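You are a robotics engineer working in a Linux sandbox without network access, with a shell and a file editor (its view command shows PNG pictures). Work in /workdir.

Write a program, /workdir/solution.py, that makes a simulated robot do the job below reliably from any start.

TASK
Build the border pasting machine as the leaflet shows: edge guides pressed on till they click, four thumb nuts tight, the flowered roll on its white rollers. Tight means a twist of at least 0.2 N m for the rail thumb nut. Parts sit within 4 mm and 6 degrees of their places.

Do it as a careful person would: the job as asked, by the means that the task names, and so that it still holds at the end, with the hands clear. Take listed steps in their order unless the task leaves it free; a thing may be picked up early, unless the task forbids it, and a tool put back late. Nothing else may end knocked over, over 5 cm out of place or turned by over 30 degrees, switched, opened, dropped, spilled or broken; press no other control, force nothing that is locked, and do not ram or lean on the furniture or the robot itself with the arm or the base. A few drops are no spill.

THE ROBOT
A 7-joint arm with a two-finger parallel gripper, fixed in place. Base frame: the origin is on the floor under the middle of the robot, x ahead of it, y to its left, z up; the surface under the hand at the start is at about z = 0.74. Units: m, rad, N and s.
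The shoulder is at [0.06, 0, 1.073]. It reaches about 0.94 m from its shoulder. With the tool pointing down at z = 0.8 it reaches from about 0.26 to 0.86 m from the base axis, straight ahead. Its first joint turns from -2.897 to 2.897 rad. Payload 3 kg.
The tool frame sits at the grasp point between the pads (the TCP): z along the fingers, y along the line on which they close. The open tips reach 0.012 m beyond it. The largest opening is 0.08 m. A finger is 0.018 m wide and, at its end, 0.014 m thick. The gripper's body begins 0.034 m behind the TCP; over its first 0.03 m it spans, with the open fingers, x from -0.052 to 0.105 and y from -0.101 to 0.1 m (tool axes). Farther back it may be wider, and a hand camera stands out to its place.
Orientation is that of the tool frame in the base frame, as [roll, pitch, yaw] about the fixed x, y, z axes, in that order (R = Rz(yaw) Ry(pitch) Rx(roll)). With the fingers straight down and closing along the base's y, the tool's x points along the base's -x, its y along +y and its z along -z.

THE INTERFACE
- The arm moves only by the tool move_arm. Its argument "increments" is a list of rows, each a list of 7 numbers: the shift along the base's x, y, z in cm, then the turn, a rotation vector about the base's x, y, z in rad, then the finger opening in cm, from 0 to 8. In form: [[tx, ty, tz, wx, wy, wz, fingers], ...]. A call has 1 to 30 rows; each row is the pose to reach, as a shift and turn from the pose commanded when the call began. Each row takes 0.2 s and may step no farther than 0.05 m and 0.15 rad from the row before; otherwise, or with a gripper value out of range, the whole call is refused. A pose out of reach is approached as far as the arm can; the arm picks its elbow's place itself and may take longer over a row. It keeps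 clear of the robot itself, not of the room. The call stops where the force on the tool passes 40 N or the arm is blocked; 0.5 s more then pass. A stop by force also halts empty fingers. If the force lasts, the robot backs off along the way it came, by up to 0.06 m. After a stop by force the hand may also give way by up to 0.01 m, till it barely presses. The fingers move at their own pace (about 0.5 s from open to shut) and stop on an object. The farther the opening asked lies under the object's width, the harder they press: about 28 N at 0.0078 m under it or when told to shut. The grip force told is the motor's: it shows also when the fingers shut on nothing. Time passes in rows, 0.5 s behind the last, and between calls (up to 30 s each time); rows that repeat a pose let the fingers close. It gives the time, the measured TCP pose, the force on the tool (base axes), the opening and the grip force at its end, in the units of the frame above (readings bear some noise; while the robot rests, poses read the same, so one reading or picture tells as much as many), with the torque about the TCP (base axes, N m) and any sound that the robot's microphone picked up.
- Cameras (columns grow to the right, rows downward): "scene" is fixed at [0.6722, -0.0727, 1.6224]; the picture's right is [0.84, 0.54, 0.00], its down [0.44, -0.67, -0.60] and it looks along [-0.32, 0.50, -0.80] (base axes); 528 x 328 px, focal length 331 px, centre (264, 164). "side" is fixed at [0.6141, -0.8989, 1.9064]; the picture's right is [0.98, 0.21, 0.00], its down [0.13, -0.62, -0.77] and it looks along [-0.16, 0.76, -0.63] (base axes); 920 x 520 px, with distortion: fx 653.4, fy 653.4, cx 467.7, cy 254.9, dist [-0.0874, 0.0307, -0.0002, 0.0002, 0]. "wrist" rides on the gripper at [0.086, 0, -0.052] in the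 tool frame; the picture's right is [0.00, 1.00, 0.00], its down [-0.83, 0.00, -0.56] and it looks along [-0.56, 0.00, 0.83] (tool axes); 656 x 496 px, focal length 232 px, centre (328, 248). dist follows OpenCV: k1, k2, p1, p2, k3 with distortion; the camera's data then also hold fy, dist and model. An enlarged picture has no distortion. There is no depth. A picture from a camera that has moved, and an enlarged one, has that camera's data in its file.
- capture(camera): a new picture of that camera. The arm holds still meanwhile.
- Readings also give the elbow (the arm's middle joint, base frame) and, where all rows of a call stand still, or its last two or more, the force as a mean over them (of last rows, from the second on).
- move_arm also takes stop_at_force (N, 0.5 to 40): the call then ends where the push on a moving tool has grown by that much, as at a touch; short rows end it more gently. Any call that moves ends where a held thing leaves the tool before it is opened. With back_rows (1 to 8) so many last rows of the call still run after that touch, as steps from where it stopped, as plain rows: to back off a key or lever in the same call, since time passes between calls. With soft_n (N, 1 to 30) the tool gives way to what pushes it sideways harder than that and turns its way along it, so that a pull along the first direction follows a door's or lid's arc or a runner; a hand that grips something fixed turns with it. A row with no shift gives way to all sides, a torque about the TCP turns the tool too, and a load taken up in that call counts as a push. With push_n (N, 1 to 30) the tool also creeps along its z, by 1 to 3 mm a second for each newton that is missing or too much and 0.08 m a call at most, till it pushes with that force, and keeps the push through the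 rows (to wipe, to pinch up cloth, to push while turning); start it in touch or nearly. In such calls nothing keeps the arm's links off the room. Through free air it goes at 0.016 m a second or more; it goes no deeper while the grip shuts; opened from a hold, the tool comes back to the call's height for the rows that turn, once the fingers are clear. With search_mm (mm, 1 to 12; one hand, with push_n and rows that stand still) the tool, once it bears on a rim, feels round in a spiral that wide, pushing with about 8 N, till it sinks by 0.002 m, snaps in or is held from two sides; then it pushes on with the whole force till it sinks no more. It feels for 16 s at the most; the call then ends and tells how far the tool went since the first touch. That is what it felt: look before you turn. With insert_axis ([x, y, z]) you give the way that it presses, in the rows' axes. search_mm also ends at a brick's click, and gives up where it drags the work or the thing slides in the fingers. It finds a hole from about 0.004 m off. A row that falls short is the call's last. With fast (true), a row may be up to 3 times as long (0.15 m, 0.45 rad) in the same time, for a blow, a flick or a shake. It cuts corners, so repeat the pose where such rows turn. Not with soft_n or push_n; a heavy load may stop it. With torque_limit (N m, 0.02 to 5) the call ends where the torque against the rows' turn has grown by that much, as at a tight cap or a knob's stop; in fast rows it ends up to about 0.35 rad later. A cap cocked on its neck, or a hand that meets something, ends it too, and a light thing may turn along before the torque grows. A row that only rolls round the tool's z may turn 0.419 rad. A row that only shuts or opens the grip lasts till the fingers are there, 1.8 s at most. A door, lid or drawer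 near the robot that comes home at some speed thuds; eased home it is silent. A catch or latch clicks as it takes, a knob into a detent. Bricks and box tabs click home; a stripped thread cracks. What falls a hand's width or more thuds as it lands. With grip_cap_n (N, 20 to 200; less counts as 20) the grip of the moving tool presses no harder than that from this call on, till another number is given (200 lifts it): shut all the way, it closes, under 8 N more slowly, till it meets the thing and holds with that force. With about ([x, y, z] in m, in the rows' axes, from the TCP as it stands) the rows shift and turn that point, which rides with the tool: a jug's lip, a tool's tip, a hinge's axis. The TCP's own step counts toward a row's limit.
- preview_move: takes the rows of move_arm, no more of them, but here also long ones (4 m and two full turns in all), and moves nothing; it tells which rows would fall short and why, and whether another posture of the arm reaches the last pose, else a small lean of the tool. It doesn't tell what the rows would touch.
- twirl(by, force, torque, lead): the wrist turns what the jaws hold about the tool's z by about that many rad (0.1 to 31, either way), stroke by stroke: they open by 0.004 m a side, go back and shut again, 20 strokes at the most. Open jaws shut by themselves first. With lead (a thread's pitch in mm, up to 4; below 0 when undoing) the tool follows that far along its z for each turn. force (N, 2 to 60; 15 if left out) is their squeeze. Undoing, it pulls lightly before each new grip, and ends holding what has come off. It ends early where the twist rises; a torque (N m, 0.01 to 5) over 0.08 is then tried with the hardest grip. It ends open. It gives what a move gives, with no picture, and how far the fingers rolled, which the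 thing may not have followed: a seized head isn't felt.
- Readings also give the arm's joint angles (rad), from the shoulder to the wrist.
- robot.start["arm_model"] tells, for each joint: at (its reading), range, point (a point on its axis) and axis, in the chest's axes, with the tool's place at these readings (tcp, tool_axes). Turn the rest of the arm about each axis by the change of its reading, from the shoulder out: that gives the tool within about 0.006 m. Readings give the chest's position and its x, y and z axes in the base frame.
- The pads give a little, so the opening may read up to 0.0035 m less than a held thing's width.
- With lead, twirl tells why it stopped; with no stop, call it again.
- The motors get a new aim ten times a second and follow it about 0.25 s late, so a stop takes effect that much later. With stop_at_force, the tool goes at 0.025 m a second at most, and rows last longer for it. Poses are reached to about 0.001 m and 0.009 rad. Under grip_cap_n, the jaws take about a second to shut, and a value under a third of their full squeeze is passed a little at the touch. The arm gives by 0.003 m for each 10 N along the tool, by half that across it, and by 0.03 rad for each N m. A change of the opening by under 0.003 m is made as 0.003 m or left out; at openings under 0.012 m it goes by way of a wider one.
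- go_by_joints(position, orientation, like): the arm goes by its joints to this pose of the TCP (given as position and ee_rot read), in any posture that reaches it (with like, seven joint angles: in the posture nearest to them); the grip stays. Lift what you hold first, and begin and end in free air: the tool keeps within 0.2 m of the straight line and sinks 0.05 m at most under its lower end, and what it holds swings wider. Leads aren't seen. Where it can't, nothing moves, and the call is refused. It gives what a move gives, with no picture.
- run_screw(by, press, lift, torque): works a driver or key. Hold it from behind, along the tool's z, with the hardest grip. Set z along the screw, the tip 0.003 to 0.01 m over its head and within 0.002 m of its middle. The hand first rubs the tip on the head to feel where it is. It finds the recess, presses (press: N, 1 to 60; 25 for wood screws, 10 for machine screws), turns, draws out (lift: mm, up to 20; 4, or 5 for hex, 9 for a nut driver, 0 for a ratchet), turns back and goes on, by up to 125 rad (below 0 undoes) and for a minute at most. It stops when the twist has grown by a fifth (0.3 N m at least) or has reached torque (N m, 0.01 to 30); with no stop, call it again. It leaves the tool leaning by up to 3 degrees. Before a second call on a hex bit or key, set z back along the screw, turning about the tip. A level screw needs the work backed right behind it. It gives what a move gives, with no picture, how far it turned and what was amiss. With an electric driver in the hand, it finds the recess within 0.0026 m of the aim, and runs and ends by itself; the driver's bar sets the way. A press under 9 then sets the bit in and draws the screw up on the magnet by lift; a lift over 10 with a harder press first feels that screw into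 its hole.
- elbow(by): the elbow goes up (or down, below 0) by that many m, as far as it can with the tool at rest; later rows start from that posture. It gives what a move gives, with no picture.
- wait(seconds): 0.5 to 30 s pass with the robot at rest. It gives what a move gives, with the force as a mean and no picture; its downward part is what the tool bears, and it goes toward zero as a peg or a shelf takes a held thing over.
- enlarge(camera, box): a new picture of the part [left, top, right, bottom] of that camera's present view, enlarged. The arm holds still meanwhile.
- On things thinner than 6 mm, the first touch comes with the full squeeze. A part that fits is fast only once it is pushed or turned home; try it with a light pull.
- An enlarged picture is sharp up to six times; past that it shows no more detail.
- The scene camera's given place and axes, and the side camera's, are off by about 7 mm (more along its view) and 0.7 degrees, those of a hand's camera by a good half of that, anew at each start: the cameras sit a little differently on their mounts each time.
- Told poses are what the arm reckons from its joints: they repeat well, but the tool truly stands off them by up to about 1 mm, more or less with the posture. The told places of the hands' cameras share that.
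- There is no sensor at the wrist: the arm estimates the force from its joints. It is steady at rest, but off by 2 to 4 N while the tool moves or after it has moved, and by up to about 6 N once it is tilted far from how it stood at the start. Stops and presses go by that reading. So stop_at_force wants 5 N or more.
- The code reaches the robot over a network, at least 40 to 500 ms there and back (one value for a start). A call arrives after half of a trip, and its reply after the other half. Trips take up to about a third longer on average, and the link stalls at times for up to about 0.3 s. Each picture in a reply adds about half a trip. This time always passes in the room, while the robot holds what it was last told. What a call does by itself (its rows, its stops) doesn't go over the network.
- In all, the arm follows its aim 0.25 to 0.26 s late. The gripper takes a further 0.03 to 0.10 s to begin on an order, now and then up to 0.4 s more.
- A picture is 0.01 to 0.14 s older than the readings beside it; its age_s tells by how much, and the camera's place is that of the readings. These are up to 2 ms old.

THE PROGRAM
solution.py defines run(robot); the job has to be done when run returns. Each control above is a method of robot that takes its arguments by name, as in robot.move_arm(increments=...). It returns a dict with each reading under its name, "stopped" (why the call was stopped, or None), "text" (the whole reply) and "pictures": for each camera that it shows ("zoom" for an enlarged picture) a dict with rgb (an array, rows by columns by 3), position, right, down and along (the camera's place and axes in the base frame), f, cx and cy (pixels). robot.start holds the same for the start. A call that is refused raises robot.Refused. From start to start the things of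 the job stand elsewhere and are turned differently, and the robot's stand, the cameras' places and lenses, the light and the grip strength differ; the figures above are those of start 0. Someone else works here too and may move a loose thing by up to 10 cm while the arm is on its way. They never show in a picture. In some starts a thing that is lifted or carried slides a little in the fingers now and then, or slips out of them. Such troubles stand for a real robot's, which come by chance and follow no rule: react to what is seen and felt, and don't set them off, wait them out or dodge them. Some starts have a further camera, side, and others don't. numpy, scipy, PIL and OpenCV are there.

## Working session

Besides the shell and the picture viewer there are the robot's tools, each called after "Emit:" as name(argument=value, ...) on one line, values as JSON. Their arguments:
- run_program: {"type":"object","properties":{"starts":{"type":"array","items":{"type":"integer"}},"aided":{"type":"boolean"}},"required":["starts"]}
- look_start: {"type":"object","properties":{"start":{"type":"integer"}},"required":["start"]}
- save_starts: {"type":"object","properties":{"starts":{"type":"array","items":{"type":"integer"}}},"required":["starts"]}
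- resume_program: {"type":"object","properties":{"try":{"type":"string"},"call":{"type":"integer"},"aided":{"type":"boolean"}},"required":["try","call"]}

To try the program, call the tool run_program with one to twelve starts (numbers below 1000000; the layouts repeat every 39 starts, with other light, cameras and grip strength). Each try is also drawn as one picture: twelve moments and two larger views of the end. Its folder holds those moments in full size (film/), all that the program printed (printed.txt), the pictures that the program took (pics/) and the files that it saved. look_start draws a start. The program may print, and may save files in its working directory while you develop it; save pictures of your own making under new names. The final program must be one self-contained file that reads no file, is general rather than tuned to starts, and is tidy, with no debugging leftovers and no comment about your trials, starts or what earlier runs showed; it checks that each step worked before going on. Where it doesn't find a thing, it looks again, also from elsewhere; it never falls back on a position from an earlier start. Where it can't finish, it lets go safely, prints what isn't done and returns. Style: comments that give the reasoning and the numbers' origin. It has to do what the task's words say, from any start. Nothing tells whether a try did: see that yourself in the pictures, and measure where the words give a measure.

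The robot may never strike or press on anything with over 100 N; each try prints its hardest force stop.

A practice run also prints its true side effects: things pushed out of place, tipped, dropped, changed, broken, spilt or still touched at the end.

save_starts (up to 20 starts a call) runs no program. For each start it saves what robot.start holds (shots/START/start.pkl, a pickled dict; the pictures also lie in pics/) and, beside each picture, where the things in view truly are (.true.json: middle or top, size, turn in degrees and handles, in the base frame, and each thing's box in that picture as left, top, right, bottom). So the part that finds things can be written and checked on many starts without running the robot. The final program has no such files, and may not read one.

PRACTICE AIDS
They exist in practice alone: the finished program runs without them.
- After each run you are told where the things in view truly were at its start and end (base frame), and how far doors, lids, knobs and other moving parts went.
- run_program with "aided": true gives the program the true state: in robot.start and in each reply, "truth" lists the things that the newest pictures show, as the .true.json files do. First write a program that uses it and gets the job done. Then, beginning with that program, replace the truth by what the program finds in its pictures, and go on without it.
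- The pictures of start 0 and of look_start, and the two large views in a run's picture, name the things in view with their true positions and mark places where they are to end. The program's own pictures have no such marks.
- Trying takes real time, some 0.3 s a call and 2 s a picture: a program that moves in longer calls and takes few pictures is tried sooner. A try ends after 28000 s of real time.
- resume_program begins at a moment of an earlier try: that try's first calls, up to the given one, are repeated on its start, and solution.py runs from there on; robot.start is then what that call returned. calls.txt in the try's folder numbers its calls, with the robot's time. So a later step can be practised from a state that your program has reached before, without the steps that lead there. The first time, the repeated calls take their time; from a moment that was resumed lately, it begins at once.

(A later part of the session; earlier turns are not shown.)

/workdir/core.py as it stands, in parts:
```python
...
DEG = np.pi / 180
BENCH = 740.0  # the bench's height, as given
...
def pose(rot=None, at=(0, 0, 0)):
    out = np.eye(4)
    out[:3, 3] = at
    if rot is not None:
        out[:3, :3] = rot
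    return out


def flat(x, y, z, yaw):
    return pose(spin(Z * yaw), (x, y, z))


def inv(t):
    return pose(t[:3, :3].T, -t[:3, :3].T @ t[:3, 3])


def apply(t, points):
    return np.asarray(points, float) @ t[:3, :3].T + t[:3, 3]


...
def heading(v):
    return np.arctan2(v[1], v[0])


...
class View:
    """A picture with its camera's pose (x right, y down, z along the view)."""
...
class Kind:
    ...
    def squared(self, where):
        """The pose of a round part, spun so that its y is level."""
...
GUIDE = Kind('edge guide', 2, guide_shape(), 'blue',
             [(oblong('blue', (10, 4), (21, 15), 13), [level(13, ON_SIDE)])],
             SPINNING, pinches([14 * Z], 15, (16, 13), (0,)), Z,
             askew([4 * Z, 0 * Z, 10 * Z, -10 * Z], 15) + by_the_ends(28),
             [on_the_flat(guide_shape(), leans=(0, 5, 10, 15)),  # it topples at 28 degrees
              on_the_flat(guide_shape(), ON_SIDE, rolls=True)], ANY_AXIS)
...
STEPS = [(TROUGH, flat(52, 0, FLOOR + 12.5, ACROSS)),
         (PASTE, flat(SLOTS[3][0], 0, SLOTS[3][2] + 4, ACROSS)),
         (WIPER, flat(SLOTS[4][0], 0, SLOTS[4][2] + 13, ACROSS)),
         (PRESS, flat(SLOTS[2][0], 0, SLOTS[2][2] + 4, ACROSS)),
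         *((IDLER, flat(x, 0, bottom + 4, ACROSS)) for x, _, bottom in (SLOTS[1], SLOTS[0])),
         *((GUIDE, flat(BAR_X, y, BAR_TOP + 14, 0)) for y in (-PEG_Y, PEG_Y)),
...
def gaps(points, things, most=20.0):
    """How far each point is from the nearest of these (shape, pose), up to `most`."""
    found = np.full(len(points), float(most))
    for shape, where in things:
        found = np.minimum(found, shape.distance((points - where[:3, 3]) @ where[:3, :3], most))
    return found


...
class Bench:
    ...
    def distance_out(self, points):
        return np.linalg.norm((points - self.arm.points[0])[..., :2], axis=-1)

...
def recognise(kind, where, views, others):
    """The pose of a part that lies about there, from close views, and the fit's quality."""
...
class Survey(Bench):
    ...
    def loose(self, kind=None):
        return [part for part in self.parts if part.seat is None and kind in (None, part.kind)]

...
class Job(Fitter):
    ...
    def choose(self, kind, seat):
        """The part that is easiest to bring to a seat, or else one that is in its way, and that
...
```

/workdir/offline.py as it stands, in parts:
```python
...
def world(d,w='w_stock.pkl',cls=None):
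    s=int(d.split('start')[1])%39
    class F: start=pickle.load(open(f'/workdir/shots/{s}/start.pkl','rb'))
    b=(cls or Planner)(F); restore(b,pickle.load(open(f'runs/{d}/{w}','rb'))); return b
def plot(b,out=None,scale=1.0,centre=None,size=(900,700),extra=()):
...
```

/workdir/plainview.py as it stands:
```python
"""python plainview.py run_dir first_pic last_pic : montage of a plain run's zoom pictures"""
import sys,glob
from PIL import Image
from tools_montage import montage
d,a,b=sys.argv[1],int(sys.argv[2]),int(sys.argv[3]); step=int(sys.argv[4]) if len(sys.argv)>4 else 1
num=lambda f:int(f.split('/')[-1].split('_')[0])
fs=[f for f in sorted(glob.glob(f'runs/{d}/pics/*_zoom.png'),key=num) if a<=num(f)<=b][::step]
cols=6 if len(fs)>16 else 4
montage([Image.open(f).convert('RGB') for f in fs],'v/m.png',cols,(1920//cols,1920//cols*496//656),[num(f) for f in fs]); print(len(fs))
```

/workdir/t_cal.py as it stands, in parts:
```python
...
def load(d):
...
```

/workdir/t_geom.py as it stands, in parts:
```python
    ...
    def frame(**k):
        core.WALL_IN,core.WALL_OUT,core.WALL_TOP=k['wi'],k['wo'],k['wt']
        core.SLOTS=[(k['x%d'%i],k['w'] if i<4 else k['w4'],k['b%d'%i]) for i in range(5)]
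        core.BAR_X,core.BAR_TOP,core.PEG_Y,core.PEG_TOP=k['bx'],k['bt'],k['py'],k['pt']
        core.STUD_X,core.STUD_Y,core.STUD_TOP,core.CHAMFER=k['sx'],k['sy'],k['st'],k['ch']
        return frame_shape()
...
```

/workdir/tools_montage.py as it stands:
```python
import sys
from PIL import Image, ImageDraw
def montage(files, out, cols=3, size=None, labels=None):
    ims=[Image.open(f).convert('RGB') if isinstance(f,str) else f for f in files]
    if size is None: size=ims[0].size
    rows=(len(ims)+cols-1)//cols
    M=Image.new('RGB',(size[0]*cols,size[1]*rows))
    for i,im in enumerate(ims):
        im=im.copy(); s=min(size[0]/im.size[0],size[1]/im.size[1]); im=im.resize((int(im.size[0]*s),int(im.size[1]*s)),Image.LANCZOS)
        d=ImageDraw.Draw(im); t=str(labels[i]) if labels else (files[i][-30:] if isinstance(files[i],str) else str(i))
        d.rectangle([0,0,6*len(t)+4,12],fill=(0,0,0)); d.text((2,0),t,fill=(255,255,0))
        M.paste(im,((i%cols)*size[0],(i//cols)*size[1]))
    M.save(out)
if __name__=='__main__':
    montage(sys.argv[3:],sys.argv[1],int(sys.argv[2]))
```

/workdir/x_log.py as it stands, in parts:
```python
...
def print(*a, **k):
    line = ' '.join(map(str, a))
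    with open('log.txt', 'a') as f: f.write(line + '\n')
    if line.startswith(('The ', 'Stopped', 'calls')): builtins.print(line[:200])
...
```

Emit:
run_program(starts=[125,270,105,92,149,88])

```text
start 125: the program ran to its end; ended at 2655 s after 977 calls; force stops 0; side effects: none; picture: runs/045_start125/film.png
truly, at the start (base frame, m): pasting machine frame middle [0.376, 0.404, 0.789], turned -42.0 degrees; ribbed paste roller middle [0.049, 0.636, 0.776], turned -44.0 degrees; press roller middle [0.091, 0.596, 0.764], turned -44.0 degrees; idler roller middle [0.125, 0.563, 0.762], turned -44.0 degrees; idler roller middle [0.158, 0.53, 0.762], turned -44.0 degrees; wiper bar middle [0.257, 0.503, 0.749], turned 67.0 degrees; flowered border roll middle [0.177, 0.714, 0.773], turned -44.0 degrees; paste trough middle [0.699, 0.294, 0.76], turned -61.0 degrees; keeper rail middle [0.54, 0.148, 0.76], turned -42.0 degrees; keeper rail middle [0.569, 0.18, 0.76], turned -42.0 degrees; edge guide middle [0.396, 0.587, 0.748], turned -3.0 degrees; edge guide middle [0.283, 0.613, 0.755], turned -77.0 degrees; rail thumb nut middle [0.59, 0.411, 0.747], turned 70.0 degrees; rail thumb nut middle [0.412, 0.18, 0.755], turned 70.0 degrees; rail thumb nut middle [0.525, 0.042, 0.753], turned 136.0 degrees; rail thumb nut middle [0.517, 0.305, 0.755], turned -121.0 degrees
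truly, at the end (base frame, m): pasting machine frame middle [0.375, 0.404, 0.789], turned -43.0 degrees; ribbed paste roller middle [0.412, 0.37, 0.783], turned 137.0 degrees; press roller middle [0.392, 0.388, 0.803], turned -43.0 degrees; idler roller middle [0.31, 0.464, 0.79], turned -43.0 degrees; idler roller middle [0.341, 0.435, 0.79], turned -43.0 degrees; wiper bar middle [0.431, 0.353, 0.798], turned -43.0 degrees; flowered border roll middle [0.326, 0.45, 0.815], turned -43.0 degrees; paste trough middle [0.413, 0.369, 0.763], turned -42.0 degrees; keeper rail middle [0.327, 0.353, 0.819], turned -43.0 degrees; keeper rail middle [0.422, 0.455, 0.819], turned -43.0 degrees; edge guide middle [0.399, 0.454, 0.802], turned -179.0 degrees; edge guide middle [0.327, 0.376, 0.802], turned 44.0 degrees; rail thumb nut middle [0.337, 0.534, 0.83], turned 98.0 degrees; rail thumb nut middle [0.413, 0.274, 0.83], turned 85.0 degrees; rail thumb nut middle [0.508, 0.376, 0.83], turned 170.0 degrees; rail thumb nut middle [0.242, 0.431, 0.83], turned -158.0 degrees
The machine is built.

start 270: the program ran to its end; ended at 2672 s after 963 calls; force stops 0; side effects: none; picture: runs/045_start270/film.png
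truly, at the start (base frame, m): pasting machine frame middle [0.265, 0.377, 0.789], turned 134.0 degrees; ribbed paste roller middle [0.001, 0.667, 0.776], turned -47.0 degrees; press roller middle [0.041, 0.625, 0.764], turned -47.0 degrees; idler roller middle [0.074, 0.59, 0.762], turned -47.0 degrees; idler roller middle [0.105, 0.557, 0.762], turned -47.0 degrees; wiper bar middle [0.138, 0.522, 0.764], turned -47.0 degrees; flowered border roll middle [0.133, 0.739, 0.773], turned -47.0 degrees; paste trough middle [0.591, 0.281, 0.76], turned -140.0 degrees; keeper rail middle [0.467, 0.166, 0.76], turned -50.0 degrees; keeper rail middle [0.5, 0.193, 0.76], turned -50.0 degrees; edge guide middle [0.154, 0.49, 0.752], turned -19.0 degrees; edge guide middle [0.087, 0.785, 0.755], turned 133.0 degrees; rail thumb nut middle [0.337, 0.194, 0.751], turned -155.0 degrees; rail thumb nut middle [0.621, 0.152, 0.755], turned -173.0 degrees; rail thumb nut middle [0.464, 0.306, 0.755], turned -134.0 degrees; rail thumb nut middle [0.446, 0.088, 0.755], turned 88.0 degrees
truly, at the end (base frame, m): pasting machine frame middle [0.264, 0.376, 0.789], turned 134.0 degrees; ribbed paste roller middle [0.229, 0.412, 0.783], turned 134.0 degrees; press roller middle [0.247, 0.392, 0.803], turned 134.0 degrees; idler roller middle [0.325, 0.313, 0.79], turned 134.0 degrees; idler roller middle [0.295, 0.343, 0.79], turned -46.0 degrees; wiper bar middle [0.211, 0.43, 0.798], turned -46.0 degrees; flowered border roll middle [0.31, 0.328, 0.815], turned -46.0 degrees; paste trough middle [0.227, 0.413, 0.763], turned -46.0 degrees; keeper rail middle [0.213, 0.327, 0.819], turned -46.0 degrees; keeper rail middle [0.314, 0.424, 0.819], turned -46.0 degrees; edge guide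 middle [0.237, 0.327, 0.802], turned 11.0 degrees; edge guide middle [0.313, 0.401, 0.802], turned -44.0 degrees; rail thumb nut middle [0.132, 0.41, 0.83], turned -55.0 degrees; rail thumb nut middle [0.395, 0.341, 0.83], turned -146.0 degrees; rail thumb nut middle [0.294, 0.244, 0.83], turned -154.0 degrees; rail thumb nut middle [0.233, 0.507, 0.83], turned 115.0 degrees
edge guide: the edge guide did not give way to a push
The machine is built.

start 105: the program ran to its end; ended at 2989 s after 1347 calls; force stops 0; side effects: none; picture: runs/045_start105/film.png
truly, at the start (base frame, m): pasting machine frame middle [0.433, 0.335, 0.789], turned 135.0 degrees; ribbed paste roller middle [0.124, 0.567, 0.776], turned -46.0 degrees; press roller middle [0.165, 0.526, 0.764], turned -46.0 degrees; idler roller middle [0.199, 0.492, 0.762], turned -46.0 degrees; idler roller middle [0.231, 0.459, 0.762], turned -46.0 degrees; wiper bar middle [0.264, 0.425, 0.764], turned -46.0 degrees; flowered border roll middle [0.255, 0.642, 0.773], turned -46.0 degrees; paste trough middle [0.641, 0.211, 0.76], turned -75.0 degrees; keeper rail middle [0.574, 0.046, 0.76], turned -47.0 degrees; keeper rail middle [0.605, 0.075, 0.76], turned -47.0 degrees; edge guide middle [0.314, 0.629, 0.755], turned -128.0 degrees; edge guide middle [0.377, 0.551, 0.755], turned -24.0 degrees; rail thumb nut middle [0.496, -0.001, 0.753], turned -51.0 degrees; rail thumb nut middle [0.72, 0.09, 0.755], turned 134.0 degrees; rail thumb nut middle [0.672, 0.067, 0.755], turned -95.0 degrees; rail thumb nut middle [0.605, -0.091, 0.755], turned -38.0 degrees
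truly, at the end (base frame, m): pasting machine frame middle [0.432, 0.335, 0.789], turned 135.0 degrees; ribbed paste roller middle [0.397, 0.371, 0.783], turned -45.0 degrees; press roller middle [0.416, 0.351, 0.803], turned -45.0 degrees; idler roller middle [0.465, 0.303, 0.79], turned -45.0 degrees; idler roller middle [0.495, 0.273, 0.79], turned -45.0 degrees; wiper bar middle [0.379, 0.388, 0.798], turned 135.0 degrees; flowered border roll middle [0.48, 0.288, 0.815], turned -45.0 degrees; paste trough middle [0.396, 0.371, 0.763], turned 135.0 degrees; keeper rail middle [0.383, 0.285, 0.819], turned -45.0 degrees; keeper rail middle [0.482, 0.384, 0.819], turned -45.0 degrees; edge guide middle [0.406, 0.286, 0.802], turned -42.0 degrees; edge guide middle [0.481, 0.361, 0.802], turned 79.0 degrees; rail thumb nut middle [0.301, 0.367, 0.83], turned -145.0 degrees; rail thumb nut middle [0.4, 0.466, 0.83], turned 173.0 degrees; rail thumb nut middle [0.564, 0.302, 0.83], turned -37.0 degrees; rail thumb nut middle [0.465, 0.203, 0.83], turned 34.0 degrees
wiper: the arm was held up on its way (stopped in row 3: the held thing left the tool; the commanded pose is now the measured one)
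wiper: the wiper has slipped out of the fingers
edge guide: the edge guide is not seen in the hand
edge guide: the edge guide is not seen in the hand
edge guide: the arm was held up on its way (stopped in row 24: the held thing left the tool; the commanded pose is now the measured one)
edge guide: the arm was held up on its way (stopped in row 11: the held thing left the tool; the commanded pose is now the measured one)
edge guide: the edge guide is not where it was
edge guide: the edge guide is not seen in the hand
thumb nut: the arm was held up on its way (stopped in row 5: the held thing left the tool; the commanded pose is now the measured one)
The machine is built.

start 92: the program ran to its end; ended at 2537 s after 936 calls; force stops 0; side effects: none; picture: runs/045_start92/film.png
truly, at the start (base frame, m): pasting machine frame middle [0.519, 0.549, 0.789], turned -46.0 degrees; ribbed paste roller middle [0.183, 0.774, 0.776], turned -44.0 degrees; press roller middle [0.225, 0.734, 0.764], turned -44.0 degrees; idler roller middle [0.26, 0.701, 0.762], turned -44.0 degrees; idler roller middle [0.293, 0.669, 0.762], turned -44.0 degrees; wiper bar middle [0.328, 0.636, 0.764], turned -44.0 degrees; flowered border roll middle [0.311, 0.853, 0.773], turned -44.0 degrees; paste trough middle [0.824, 0.387, 0.76], turned -175.0 degrees; keeper rail middle [0.654, 0.278, 0.76], turned -45.0 degrees; keeper rail middle [0.685, 0.309, 0.76], turned -45.0 degrees; edge guide middle [0.41, 0.675, 0.754], turned -44.0 degrees; edge guide middle [0.324, 0.779, 0.755], turned -138.0 degrees; rail thumb nut middle [0.63, 0.425, 0.755], turned -111.0 degrees; rail thumb nut middle [0.692, 0.37, 0.755], turned -132.0 degrees; rail thumb nut middle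 [0.64, 0.222, 0.755], turned -45.0 degrees; rail thumb nut middle [0.547, 0.321, 0.755], turned 86.0 degrees
truly, at the end (base frame, m): pasting machine frame middle [0.503, 0.527, 0.789], turned -46.0 degrees; ribbed paste roller middle [0.537, 0.491, 0.783], turned -46.0 degrees; press roller middle [0.519, 0.51, 0.803], turned -46.0 degrees; idler roller middle [0.442, 0.59, 0.79], turned -46.0 degrees; idler roller middle [0.471, 0.56, 0.79], turned -46.0 degrees; wiper bar middle [0.556, 0.472, 0.798], turned 134.0 degrees; flowered border roll middle [0.311, 0.853, 0.773], turned -44.0 degrees; paste trough middle [0.538, 0.489, 0.763], turned -46.0 degrees; keeper rail middle [0.654, 0.278, 0.76], turned -45.0 degrees; keeper rail middle [0.685, 0.309, 0.76], turned -45.0 degrees; edge guide middle [0.5, 0.707, 0.748], turned 44.0 degrees; edge guide middle [0.453, 0.501, 0.802], turned 134.0 degrees; rail thumb nut middle [0.63, 0.425, 0.755], turned -111.0 degrees; rail thumb nut middle [0.692, 0.37, 0.755], turned -132.0 degrees; rail thumb nut middle [0.64, 0.222, 0.755], turned -45.0 degrees; rail thumb nut middle [0.547, 0.321, 0.755], turned 86.0 degrees
edge guide: the edge guide is not where it was
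edge guide: no edge guide was found that the fingers can get at
edge guide: no edge guide was found that the fingers can get at
edge guide: no edge guide was found that the fingers can get at
edge guide: no edge guide was found that the fingers can get at
edge guide: no edge guide was found that the fingers can get at
edge guide: no edge guide was found that the fingers can get at
edge guide: no edge guide was found that the fingers can get at
edge guide: no edge guide was found that the fingers can get at
edge guide: no edge guide was found that the fingers can get at
edge guide: no edge guide was found that the fingers can get at
edge guide: no edge guide was found that the fingers can get at
edge guide: no edge guide was found that the fingers can get at
edge guide: no edge guide was found that the fingers can get at
edge guide: no edge guide was found that the fingers can get at
edge guide: no edge guide was found that the fingers can get at
edge guide: no edge guide was found that the fingers can get at
edge guide: no edge guide was found that the fingers can get at
edge guide: no edge guide was found that the fingers can get at
Stopped: the edge guide could not be built in. Not built in: edge guide, rail, rail, thumb nut, thumb nut, thumb nut, thumb nut, flowered roll

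start 149: the program ran to its end; ended at 2303 s after 946 calls; force stops 0; side effects: none; picture: runs/045_start149/film.png
truly, at the start (base frame, m): pasting machine frame middle [0.406, 0.466, 0.789], turned -130.0 degrees; ribbed paste roller middle [0.093, 0.678, 0.776], turned -45.0 degrees; press roller middle [0.134, 0.637, 0.764], turned -45.0 degrees; idler roller middle [0.168, 0.603, 0.762], turned -45.0 degrees; idler roller middle [0.201, 0.571, 0.762], turned -45.0 degrees; wiper bar middle [0.334, 0.63, 0.762], turned 131.0 degrees; flowered border roll middle [0.222, 0.754, 0.773], turned -45.0 degrees; paste trough middle [0.723, 0.349, 0.76], turned -54.0 degrees; keeper rail middle [0.575, 0.203, 0.76], turned -46.0 degrees; keeper rail middle [0.606, 0.232, 0.76], turned -46.0 degrees; edge guide middle [0.315, 0.744, 0.752], turned 70.0 degrees; edge guide middle [0.371, 0.739, 0.748], turned -139.0 degrees; rail thumb nut middle [0.477, 0.233, 0.755], turned -46.0 degrees; rail thumb nut middle [0.435, 0.258, 0.751], turned -95.0 degrees; rail thumb nut middle [0.623, 0.076, 0.755], turned -61.0 degrees; rail thumb nut middle [0.513, 0.186, 0.755], turned -118.0 degrees
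truly, at the end (base frame, m): pasting machine frame middle [0.406, 0.465, 0.789], turned -130.0 degrees; ribbed paste roller middle [0.373, 0.427, 0.783], turned 50.0 degrees; press roller middle [0.391, 0.448, 0.803], turned 50.0 degrees; idler roller middle [0.462, 0.533, 0.79], turned 50.0 degrees; idler roller middle [0.435, 0.5, 0.79], turned 50.0 degrees; wiper bar middle [0.356, 0.407, 0.798], turned -130.0 degrees; flowered border roll middle [0.448, 0.517, 0.815], turned 50.0 degrees; paste trough middle [0.373, 0.425, 0.763], turned -130.0 degrees; keeper rail middle [0.459, 0.42, 0.819], turned -130.0 degrees; keeper rail middle [0.353, 0.511, 0.819], turned -130.0 degrees; edge guide middle [0.456, 0.443, 0.802], turned 22.0 degrees; edge guide middle [0.376, 0.512, 0.802], turned 141.0 degrees; rail thumb nut middle [0.534, 0.509, 0.83], turned -72.0 degrees; rail thumb nut middle [0.384, 0.331, 0.83], turned -147.0 degrees; rail thumb nut middle [0.277, 0.422, 0.83], turned -54.0 degrees; rail thumb nut middle [0.427, 0.599, 0.83], turned -133.0 degrees
thumb nut: the arm was held up on its way (stopped in row 11: the held thing left the tool; the commanded pose is now the measured one)
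The machine is built.

start 88: the program ran to its end; ended at 2392 s after 1029 calls; force stops 0; side effects: none; picture: runs/045_start88/film.png
truly, at the start (base frame, m): pasting machine frame middle [0.492, 0.444, 0.789], turned 75.0 degrees; ribbed paste roller middle [0.147, 0.678, 0.776], turned -43.0 degrees; press roller middle [0.19, 0.638, 0.764], turned -43.0 degrees; idler roller middle [0.225, 0.605, 0.762], turned -43.0 degrees; idler roller middle [0.258, 0.574, 0.762], turned -43.0 degrees; wiper bar middle [0.294, 0.542, 0.764], turned -43.0 degrees; flowered border roll middle [0.274, 0.758, 0.773], turned -43.0 degrees; paste trough middle [0.831, 0.311, 0.76], turned 113.0 degrees; keeper rail middle [0.662, 0.207, 0.76], turned -46.0 degrees; keeper rail middle [0.692, 0.237, 0.76], turned -46.0 degrees; edge guide middle [0.363, 0.76, 0.747], turned 41.0 degrees; edge guide middle [0.46, 0.694, 0.747], turned -137.0 degrees; rail thumb nut middle [0.672, 0.334, 0.755], turned -122.0 degrees; rail thumb nut middle [0.549, 0.217, 0.755], turned -82.0 degrees; rail thumb nut middle [0.731, 0.262, 0.755], turned -39.0 degrees; rail thumb nut middle [0.629, 0.124, 0.751], turned -91.0 degrees
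truly, at the end (base frame, m): pasting machine frame middle [0.491, 0.444, 0.789], turned 74.0 degrees; ribbed paste roller middle [0.505, 0.492, 0.783], turned 74.0 degrees; press roller middle [0.498, 0.466, 0.803], turned 74.0 degrees; idler roller middle [0.468, 0.358, 0.79], turned 74.0 degrees; idler roller middle [0.478, 0.4, 0.79], turned 74.0 degrees; wiper bar middle [0.512, 0.517, 0.798], turned 74.0 degrees; flowered border roll middle [0.473, 0.379, 0.815], turned 74.0 degrees; paste trough middle [0.505, 0.494, 0.763], turned -106.0 degrees; keeper rail middle [0.559, 0.425, 0.819], turned -106.0 degrees; keeper rail middle [0.425, 0.463, 0.819], turned -106.0 degrees; edge guide middle [0.436, 0.443, 0.802], turned 29.0 degrees; edge guide middle [0.538, 0.414, 0.802], turned 169.0 degrees; rail thumb nut middle [0.527, 0.313, 0.83], turned -137.0 degrees; rail thumb nut middle [0.456, 0.574, 0.83], turned -152.0 degrees; rail thumb nut middle [0.392, 0.351, 0.83], turned -30.0 degrees; rail thumb nut middle [0.59, 0.536, 0.83], turned 109.0 degrees
thumb nut: the arm was held up on its way (stopped in row 4: the held thing left the tool; the commanded pose is now the measured one)
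thumb nut: the thumb nut is not where it was
The machine is built.
```

```bash
cd /workdir; md5sum solution.py; python - <<'E'
import glob
L=[l.split() for l in open('/workdir/runs/045_start92/calls.txt')]
num=lambda f:int(f.split('/')[-1].split('_')[0])
enl=[(int(l[0]),float(l[1])) for l in L if l[3]=='enlarge']
fs=sorted(glob.glob('/workdir/runs/045_start92/pics/*_zoom.png'),key=num)
print([(n,round(t),num(f)) for (n,t),f in zip(enl,fs) if 600<t<1400])
E
```

```text
44118b307e902c085f80a96eee47a195  solution.py
[(252, 611, 293), (255, 618, 296), (258, 626, 299), (261, 632, 302), (266, 641, 308), (269, 645, 311), (272, 653, 314), (275, 658, 317), (277, 660, 319), (284, 675, 327), (287, 682, 330), (290, 691, 333), (293, 695, 336), (298, 705, 341), (301, 708, 344), (304, 715, 348), (307, 720, 351), (309, 722, 353), (316, 740, 360), (319, 747, 363), (322, 754, 367), (325, 758, 370), (330, 767, 375), (333, 771, 378), (336, 778, 381), (339, 782, 384), (341, 785, 386), (348, 802, 394), (351, 809, 397), (355, 820, 401), (358, 825, 404), (362, 832, 408), (365, 840, 412), (368, 850, 415), (371, 858, 418), (374, 863, 421), (377, 870, 424), (380, 882, 428), (383, 887, 431), (388, 896, 436), (391, 900, 439), (394, 909, 442), (401, 924, 449), (404, 931, 453), (407, 942, 456), (410, 947, 459), (415, 956, 464), (418, 960, 467), (421, 966, 470), (424, 971, 473), (426, 973, 475), (437, 996, 487), (440, 1003, 490), (443, 1039, 494), (446, 1045, 497), (449, 1050, 500), (452, 1056, 503), (455, 1062, 506), (458, 1068, 509), (461, 1073, 512), (464, 1079, 515), (467, 1096, 519), (470, 1103, 522), (473, 1112, 525), (477, 1122, 529), (480, 1126, 532), (483, 1134, 535), (486, 1140, 538), (489, 1146, 541), (492, 1158, 545), (495, 1164, 548), (498, 1175, 551), (501, 1182, 554), (504, 1195, 557),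 (507, 1200, 560), (510, 1212, 563), (514, 1223, 568), (518, 1266, 572), (521, 1272, 575), (524, 1277, 578), (527, 1283, 582), (530, 1289, 585), (533, 1295, 588), (536, 1300, 591), (539, 1306, 594), (542, 1326, 597), (545, 1333, 600), (548, 1345, 603), (551, 1352, 607), (554, 1356, 610), (557, 1364, 613), (560, 1369, 616), (563, 1376, 619), (566, 1388, 622), (569, 1395, 625)]
```

View /workdir/runs/045_start92/film.png

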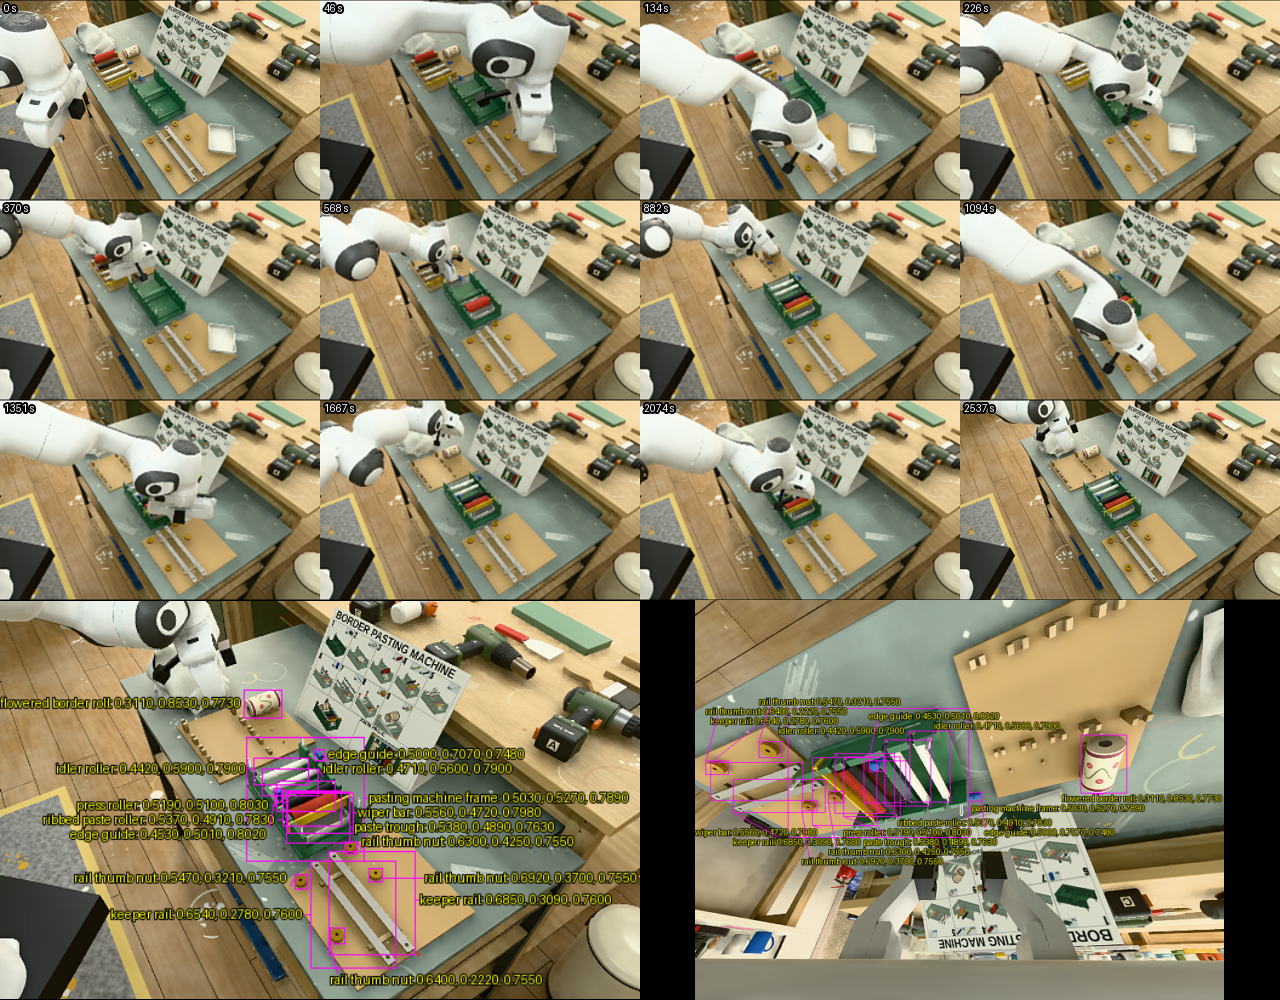

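```bash
cd /workdir; python plainview.py 045_start92 394 431
```

```text
12
```

View /workdir/v/m.png

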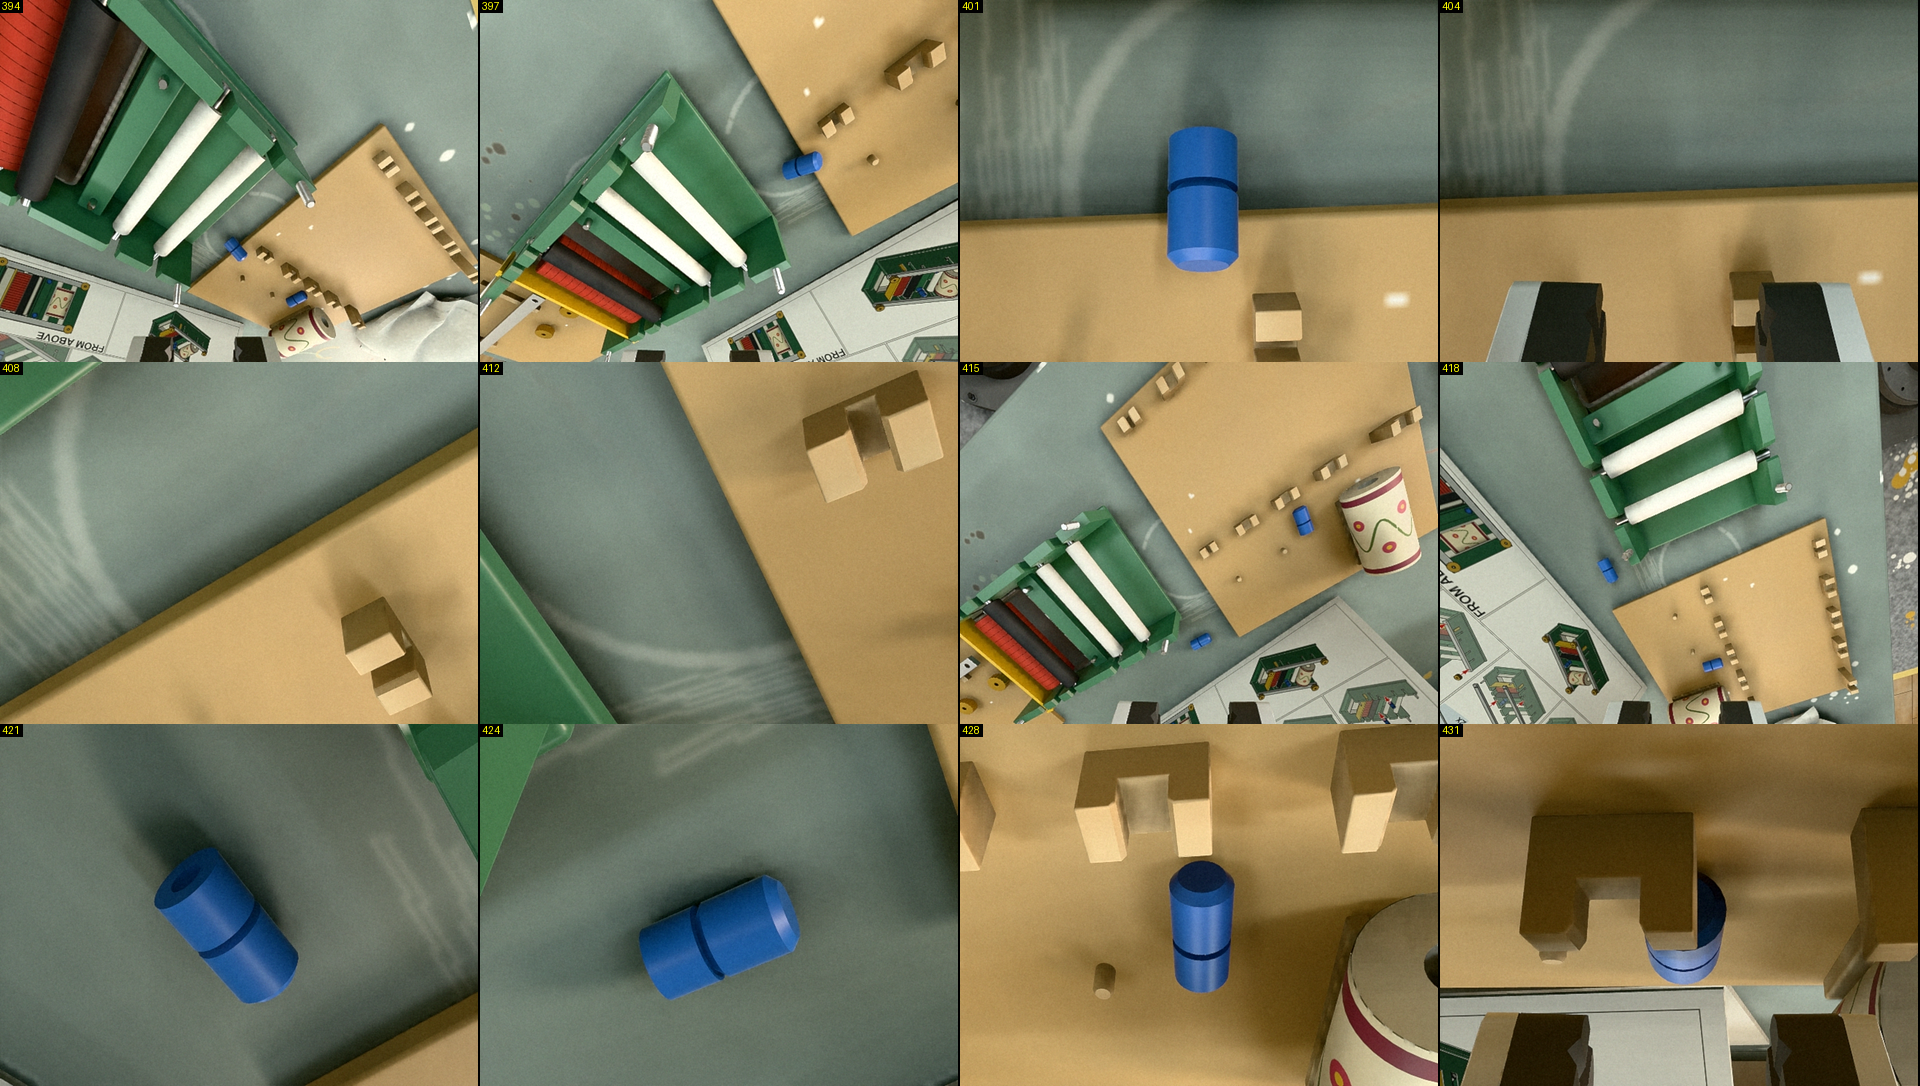

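```bash
cd /workdir; ls runs/027_start53/*.pkl | head -30; cat > t_92.py <<'E'
from offline import *
import time
def scene():
    b=world('027_start53','w_7.pkl',Job)
    b.frame=flat(503,527,BENCH,heading(b.frame[:3,0]))
    p=b.loose(GUIDE)[0]
    num=lambda f:int(f.split('/')[-1].split('_')[0]); fs={num(f):f for f in glob.glob('runs/045_start92/pics/*_zoom.png')}
    views=[View(dev.load(fs[n])) for n in (421,424)]
    w,q=recognise(GUIDE,pose(None,(500,707,748)),views,[]); w[:3,3]=(500,707,747.5); p.pose=GUIDE.squared(w)
    return b,p
if __name__=='__main__':
    b,p=scene(); print(p.pose.round(2), heading(b.frame[:3,0])/DEG, 'in frame axes',apply(inv(b.frame),p.pose[:3,3]).round(), 'r',b.distance_out(p.pose[:3,3]))
    print('leaflet gap',gaps(p.pose[None,:3,3],b.furniture[1:],300), b.furniture[1][1].round(1))
    plot(b,'v/m.png',1.2)
    t=time.time()
    try: print(b.choose(GUIDE,STEPS[7][1]))
    except Trouble as e: print(e,time.time()-t)
E
timeout 500 python -u t_92.py
```

```text
runs/027_start53/tools.pkl
runs/027_start53/w_1.pkl
runs/027_start53/w_10.pkl
runs/027_start53/w_11.pkl
runs/027_start53/w_12.pkl
runs/027_start53/w_13.pkl
runs/027_start53/w_14.pkl
runs/027_start53/w_2.pkl
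runs/027_start53/w_3.pkl
runs/027_start53/w_4.pkl
runs/027_start53/w_5.pkl
runs/027_start53/w_6.pkl
runs/027_start53/w_7.pkl
runs/027_start53/w_8.pkl
runs/027_start53/w_9.pkl
runs/027_start53/w_stock.pkl
[[-2.000e-02 -7.100e-01 -7.100e-01  5.000e+02]
 [ 2.000e-02 -7.100e-01  7.100e-01  7.070e+02]
 [-1.000e+00  0.000e+00  3.000e-02  7.475e+02]
 [ 0.000e+00  0.000e+00  0.000e+00  1.000e+00]] -46.16020523942722 in frame axes [-132.  123.    8.] r 832.7358524766422
leaflet gap [61.45221569] [[ 8.000e-01  6.000e-01 -0.000e+00  6.259e+02]
 [-6.000e-01  8.000e-01  0.000e+00  8.222e+02]
 [ 0.000e+00 -0.000e+00  1.000e+00  7.403e+02]
 [ 0.000e+00  0.000e+00  0.000e+00  1.000e+00]]
no edge guide was found that the fingers can get at 70.86825060844421
```

```bash
cd /workdir && md5sum solution.py sol_045.py && wc -l solution.py src/*.py && cat t_92.py && ls
```

```text
44118b307e902c085f80a96eee47a195  solution.py
44118b307e902c085f80a96eee47a195  sol_045.py
  2386 solution.py
   100 src/00_head.py
   145 src/10_shapes.py
   127 src/15_kit.py
    37 src/18_colour.py
   185 src/20_vision.py
    74 src/25_search.py
   235 src/28_kinds.py
   172 src/30_arm.py
    91 src/35_camera.py
   161 src/40_bench.py
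   276 src/45_stock.py
   265 src/50_plan.py
   233 src/60_handle.py
   285 src/70_job.py
  4772 total
from offline import *
import time
def scene():
    b=world('027_start53','w_7.pkl',Job)
    b.frame=flat(503,527,BENCH,heading(b.frame[:3,0]))
    p=b.loose(GUIDE)[0]
    num=lambda f:int(f.split('/')[-1].split('_')[0]); fs={num(f):f for f in glob.glob('runs/045_start92/pics/*_zoom.png')}
    views=[View(dev.load(fs[n])) for n in (421,424)]
    w,q=recognise(GUIDE,pose(None,(500,707,748)),views,[]); w[:3,3]=(500,707,747.5); p.pose=GUIDE.squared(w)
    return b,p
if __name__=='__main__':
    b,p=scene(); print(p.pose.round(2), heading(b.frame[:3,0])/DEG, 'in frame axes',apply(inv(b.frame),p.pose[:3,3]).round(), 'r',b.distance_out(p.pose[:3,3]))
    print('leaflet gap',gaps(p.pose[None,:3,3],b.furniture[1:],300), b.furniture[1][1].round(1))
    plot(b,'v/m.png',1.2)
    t=time.time()
    try: print(b.choose(GUIDE,STEPS[7][1]))
    except Trouble as e: print(e,time.time()-t)
a.txt
b.txt
base.py
boards0.npy
body.py
build.py
core.py
dbg.py
dev.py
devplan.py
devrun.py
digest.py
e1.py
e10.py
e11.py
e12.py
e2.py
e3.py
e4.py
e5.py
e6.py
e7.py
e8.py
e9.py
ends043.txt
he0.npy
offline.py
pics
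plainview.py
runs
runview.py
shots
sol_043.py
sol_045.py
solution.py
src
src_bak10
src_bak11
src_bak12
src_bak13
src_bak5
src_bak6
src_bak7
src_bak8
src_bak9
start0
sub.py
t_192.py
t_231.py
t_231b.py
t_231c.py
t_40.py
t_43.py
t_52.py
t_64.py
t_64b.py
t_67.py
t_71.py
t_72.py
t_75.py
t_75b.py
t_86.py
t_86b.py
t_86c.py
t_86d.py
t_86e.py
t_86f.py
t_86g.py
t_86h.py
t_92.py
t_a.py
t_ba.py
t_bench.py
t_board.py
t_board2.py
t_cal.py
t_cal2.py
t_cloth.py
t_cmp.py
t_col.py
t_colshare.py
t_dbg.py
t_det.py
t_end.py
t_f.py
t_fit.py
t_geom.py
t_grip.py
t_grip2.py
t_gs.py
t_lim.py
t_mk.py
t_nuts.py
t_nuts2.py
t_nuts3.py
t_pad.py
t_plan.py
t_rail.py
t_reach.py
t_roll.py
t_scene.py
t_sf.py
t_sf2.py
t_sh.py
t_slips.py
t_small.py
t_stats.py
t_stress.py
t_studs.py
t_top.py
t_truth.py
t_w.py
t_why.py
t_world.py
tools_montage.py
v
x_drop.py
x_log.py
x_looks.py
x_nut.py
x_run.py
x_survey.py
x_try.py
x_wrap.py
```

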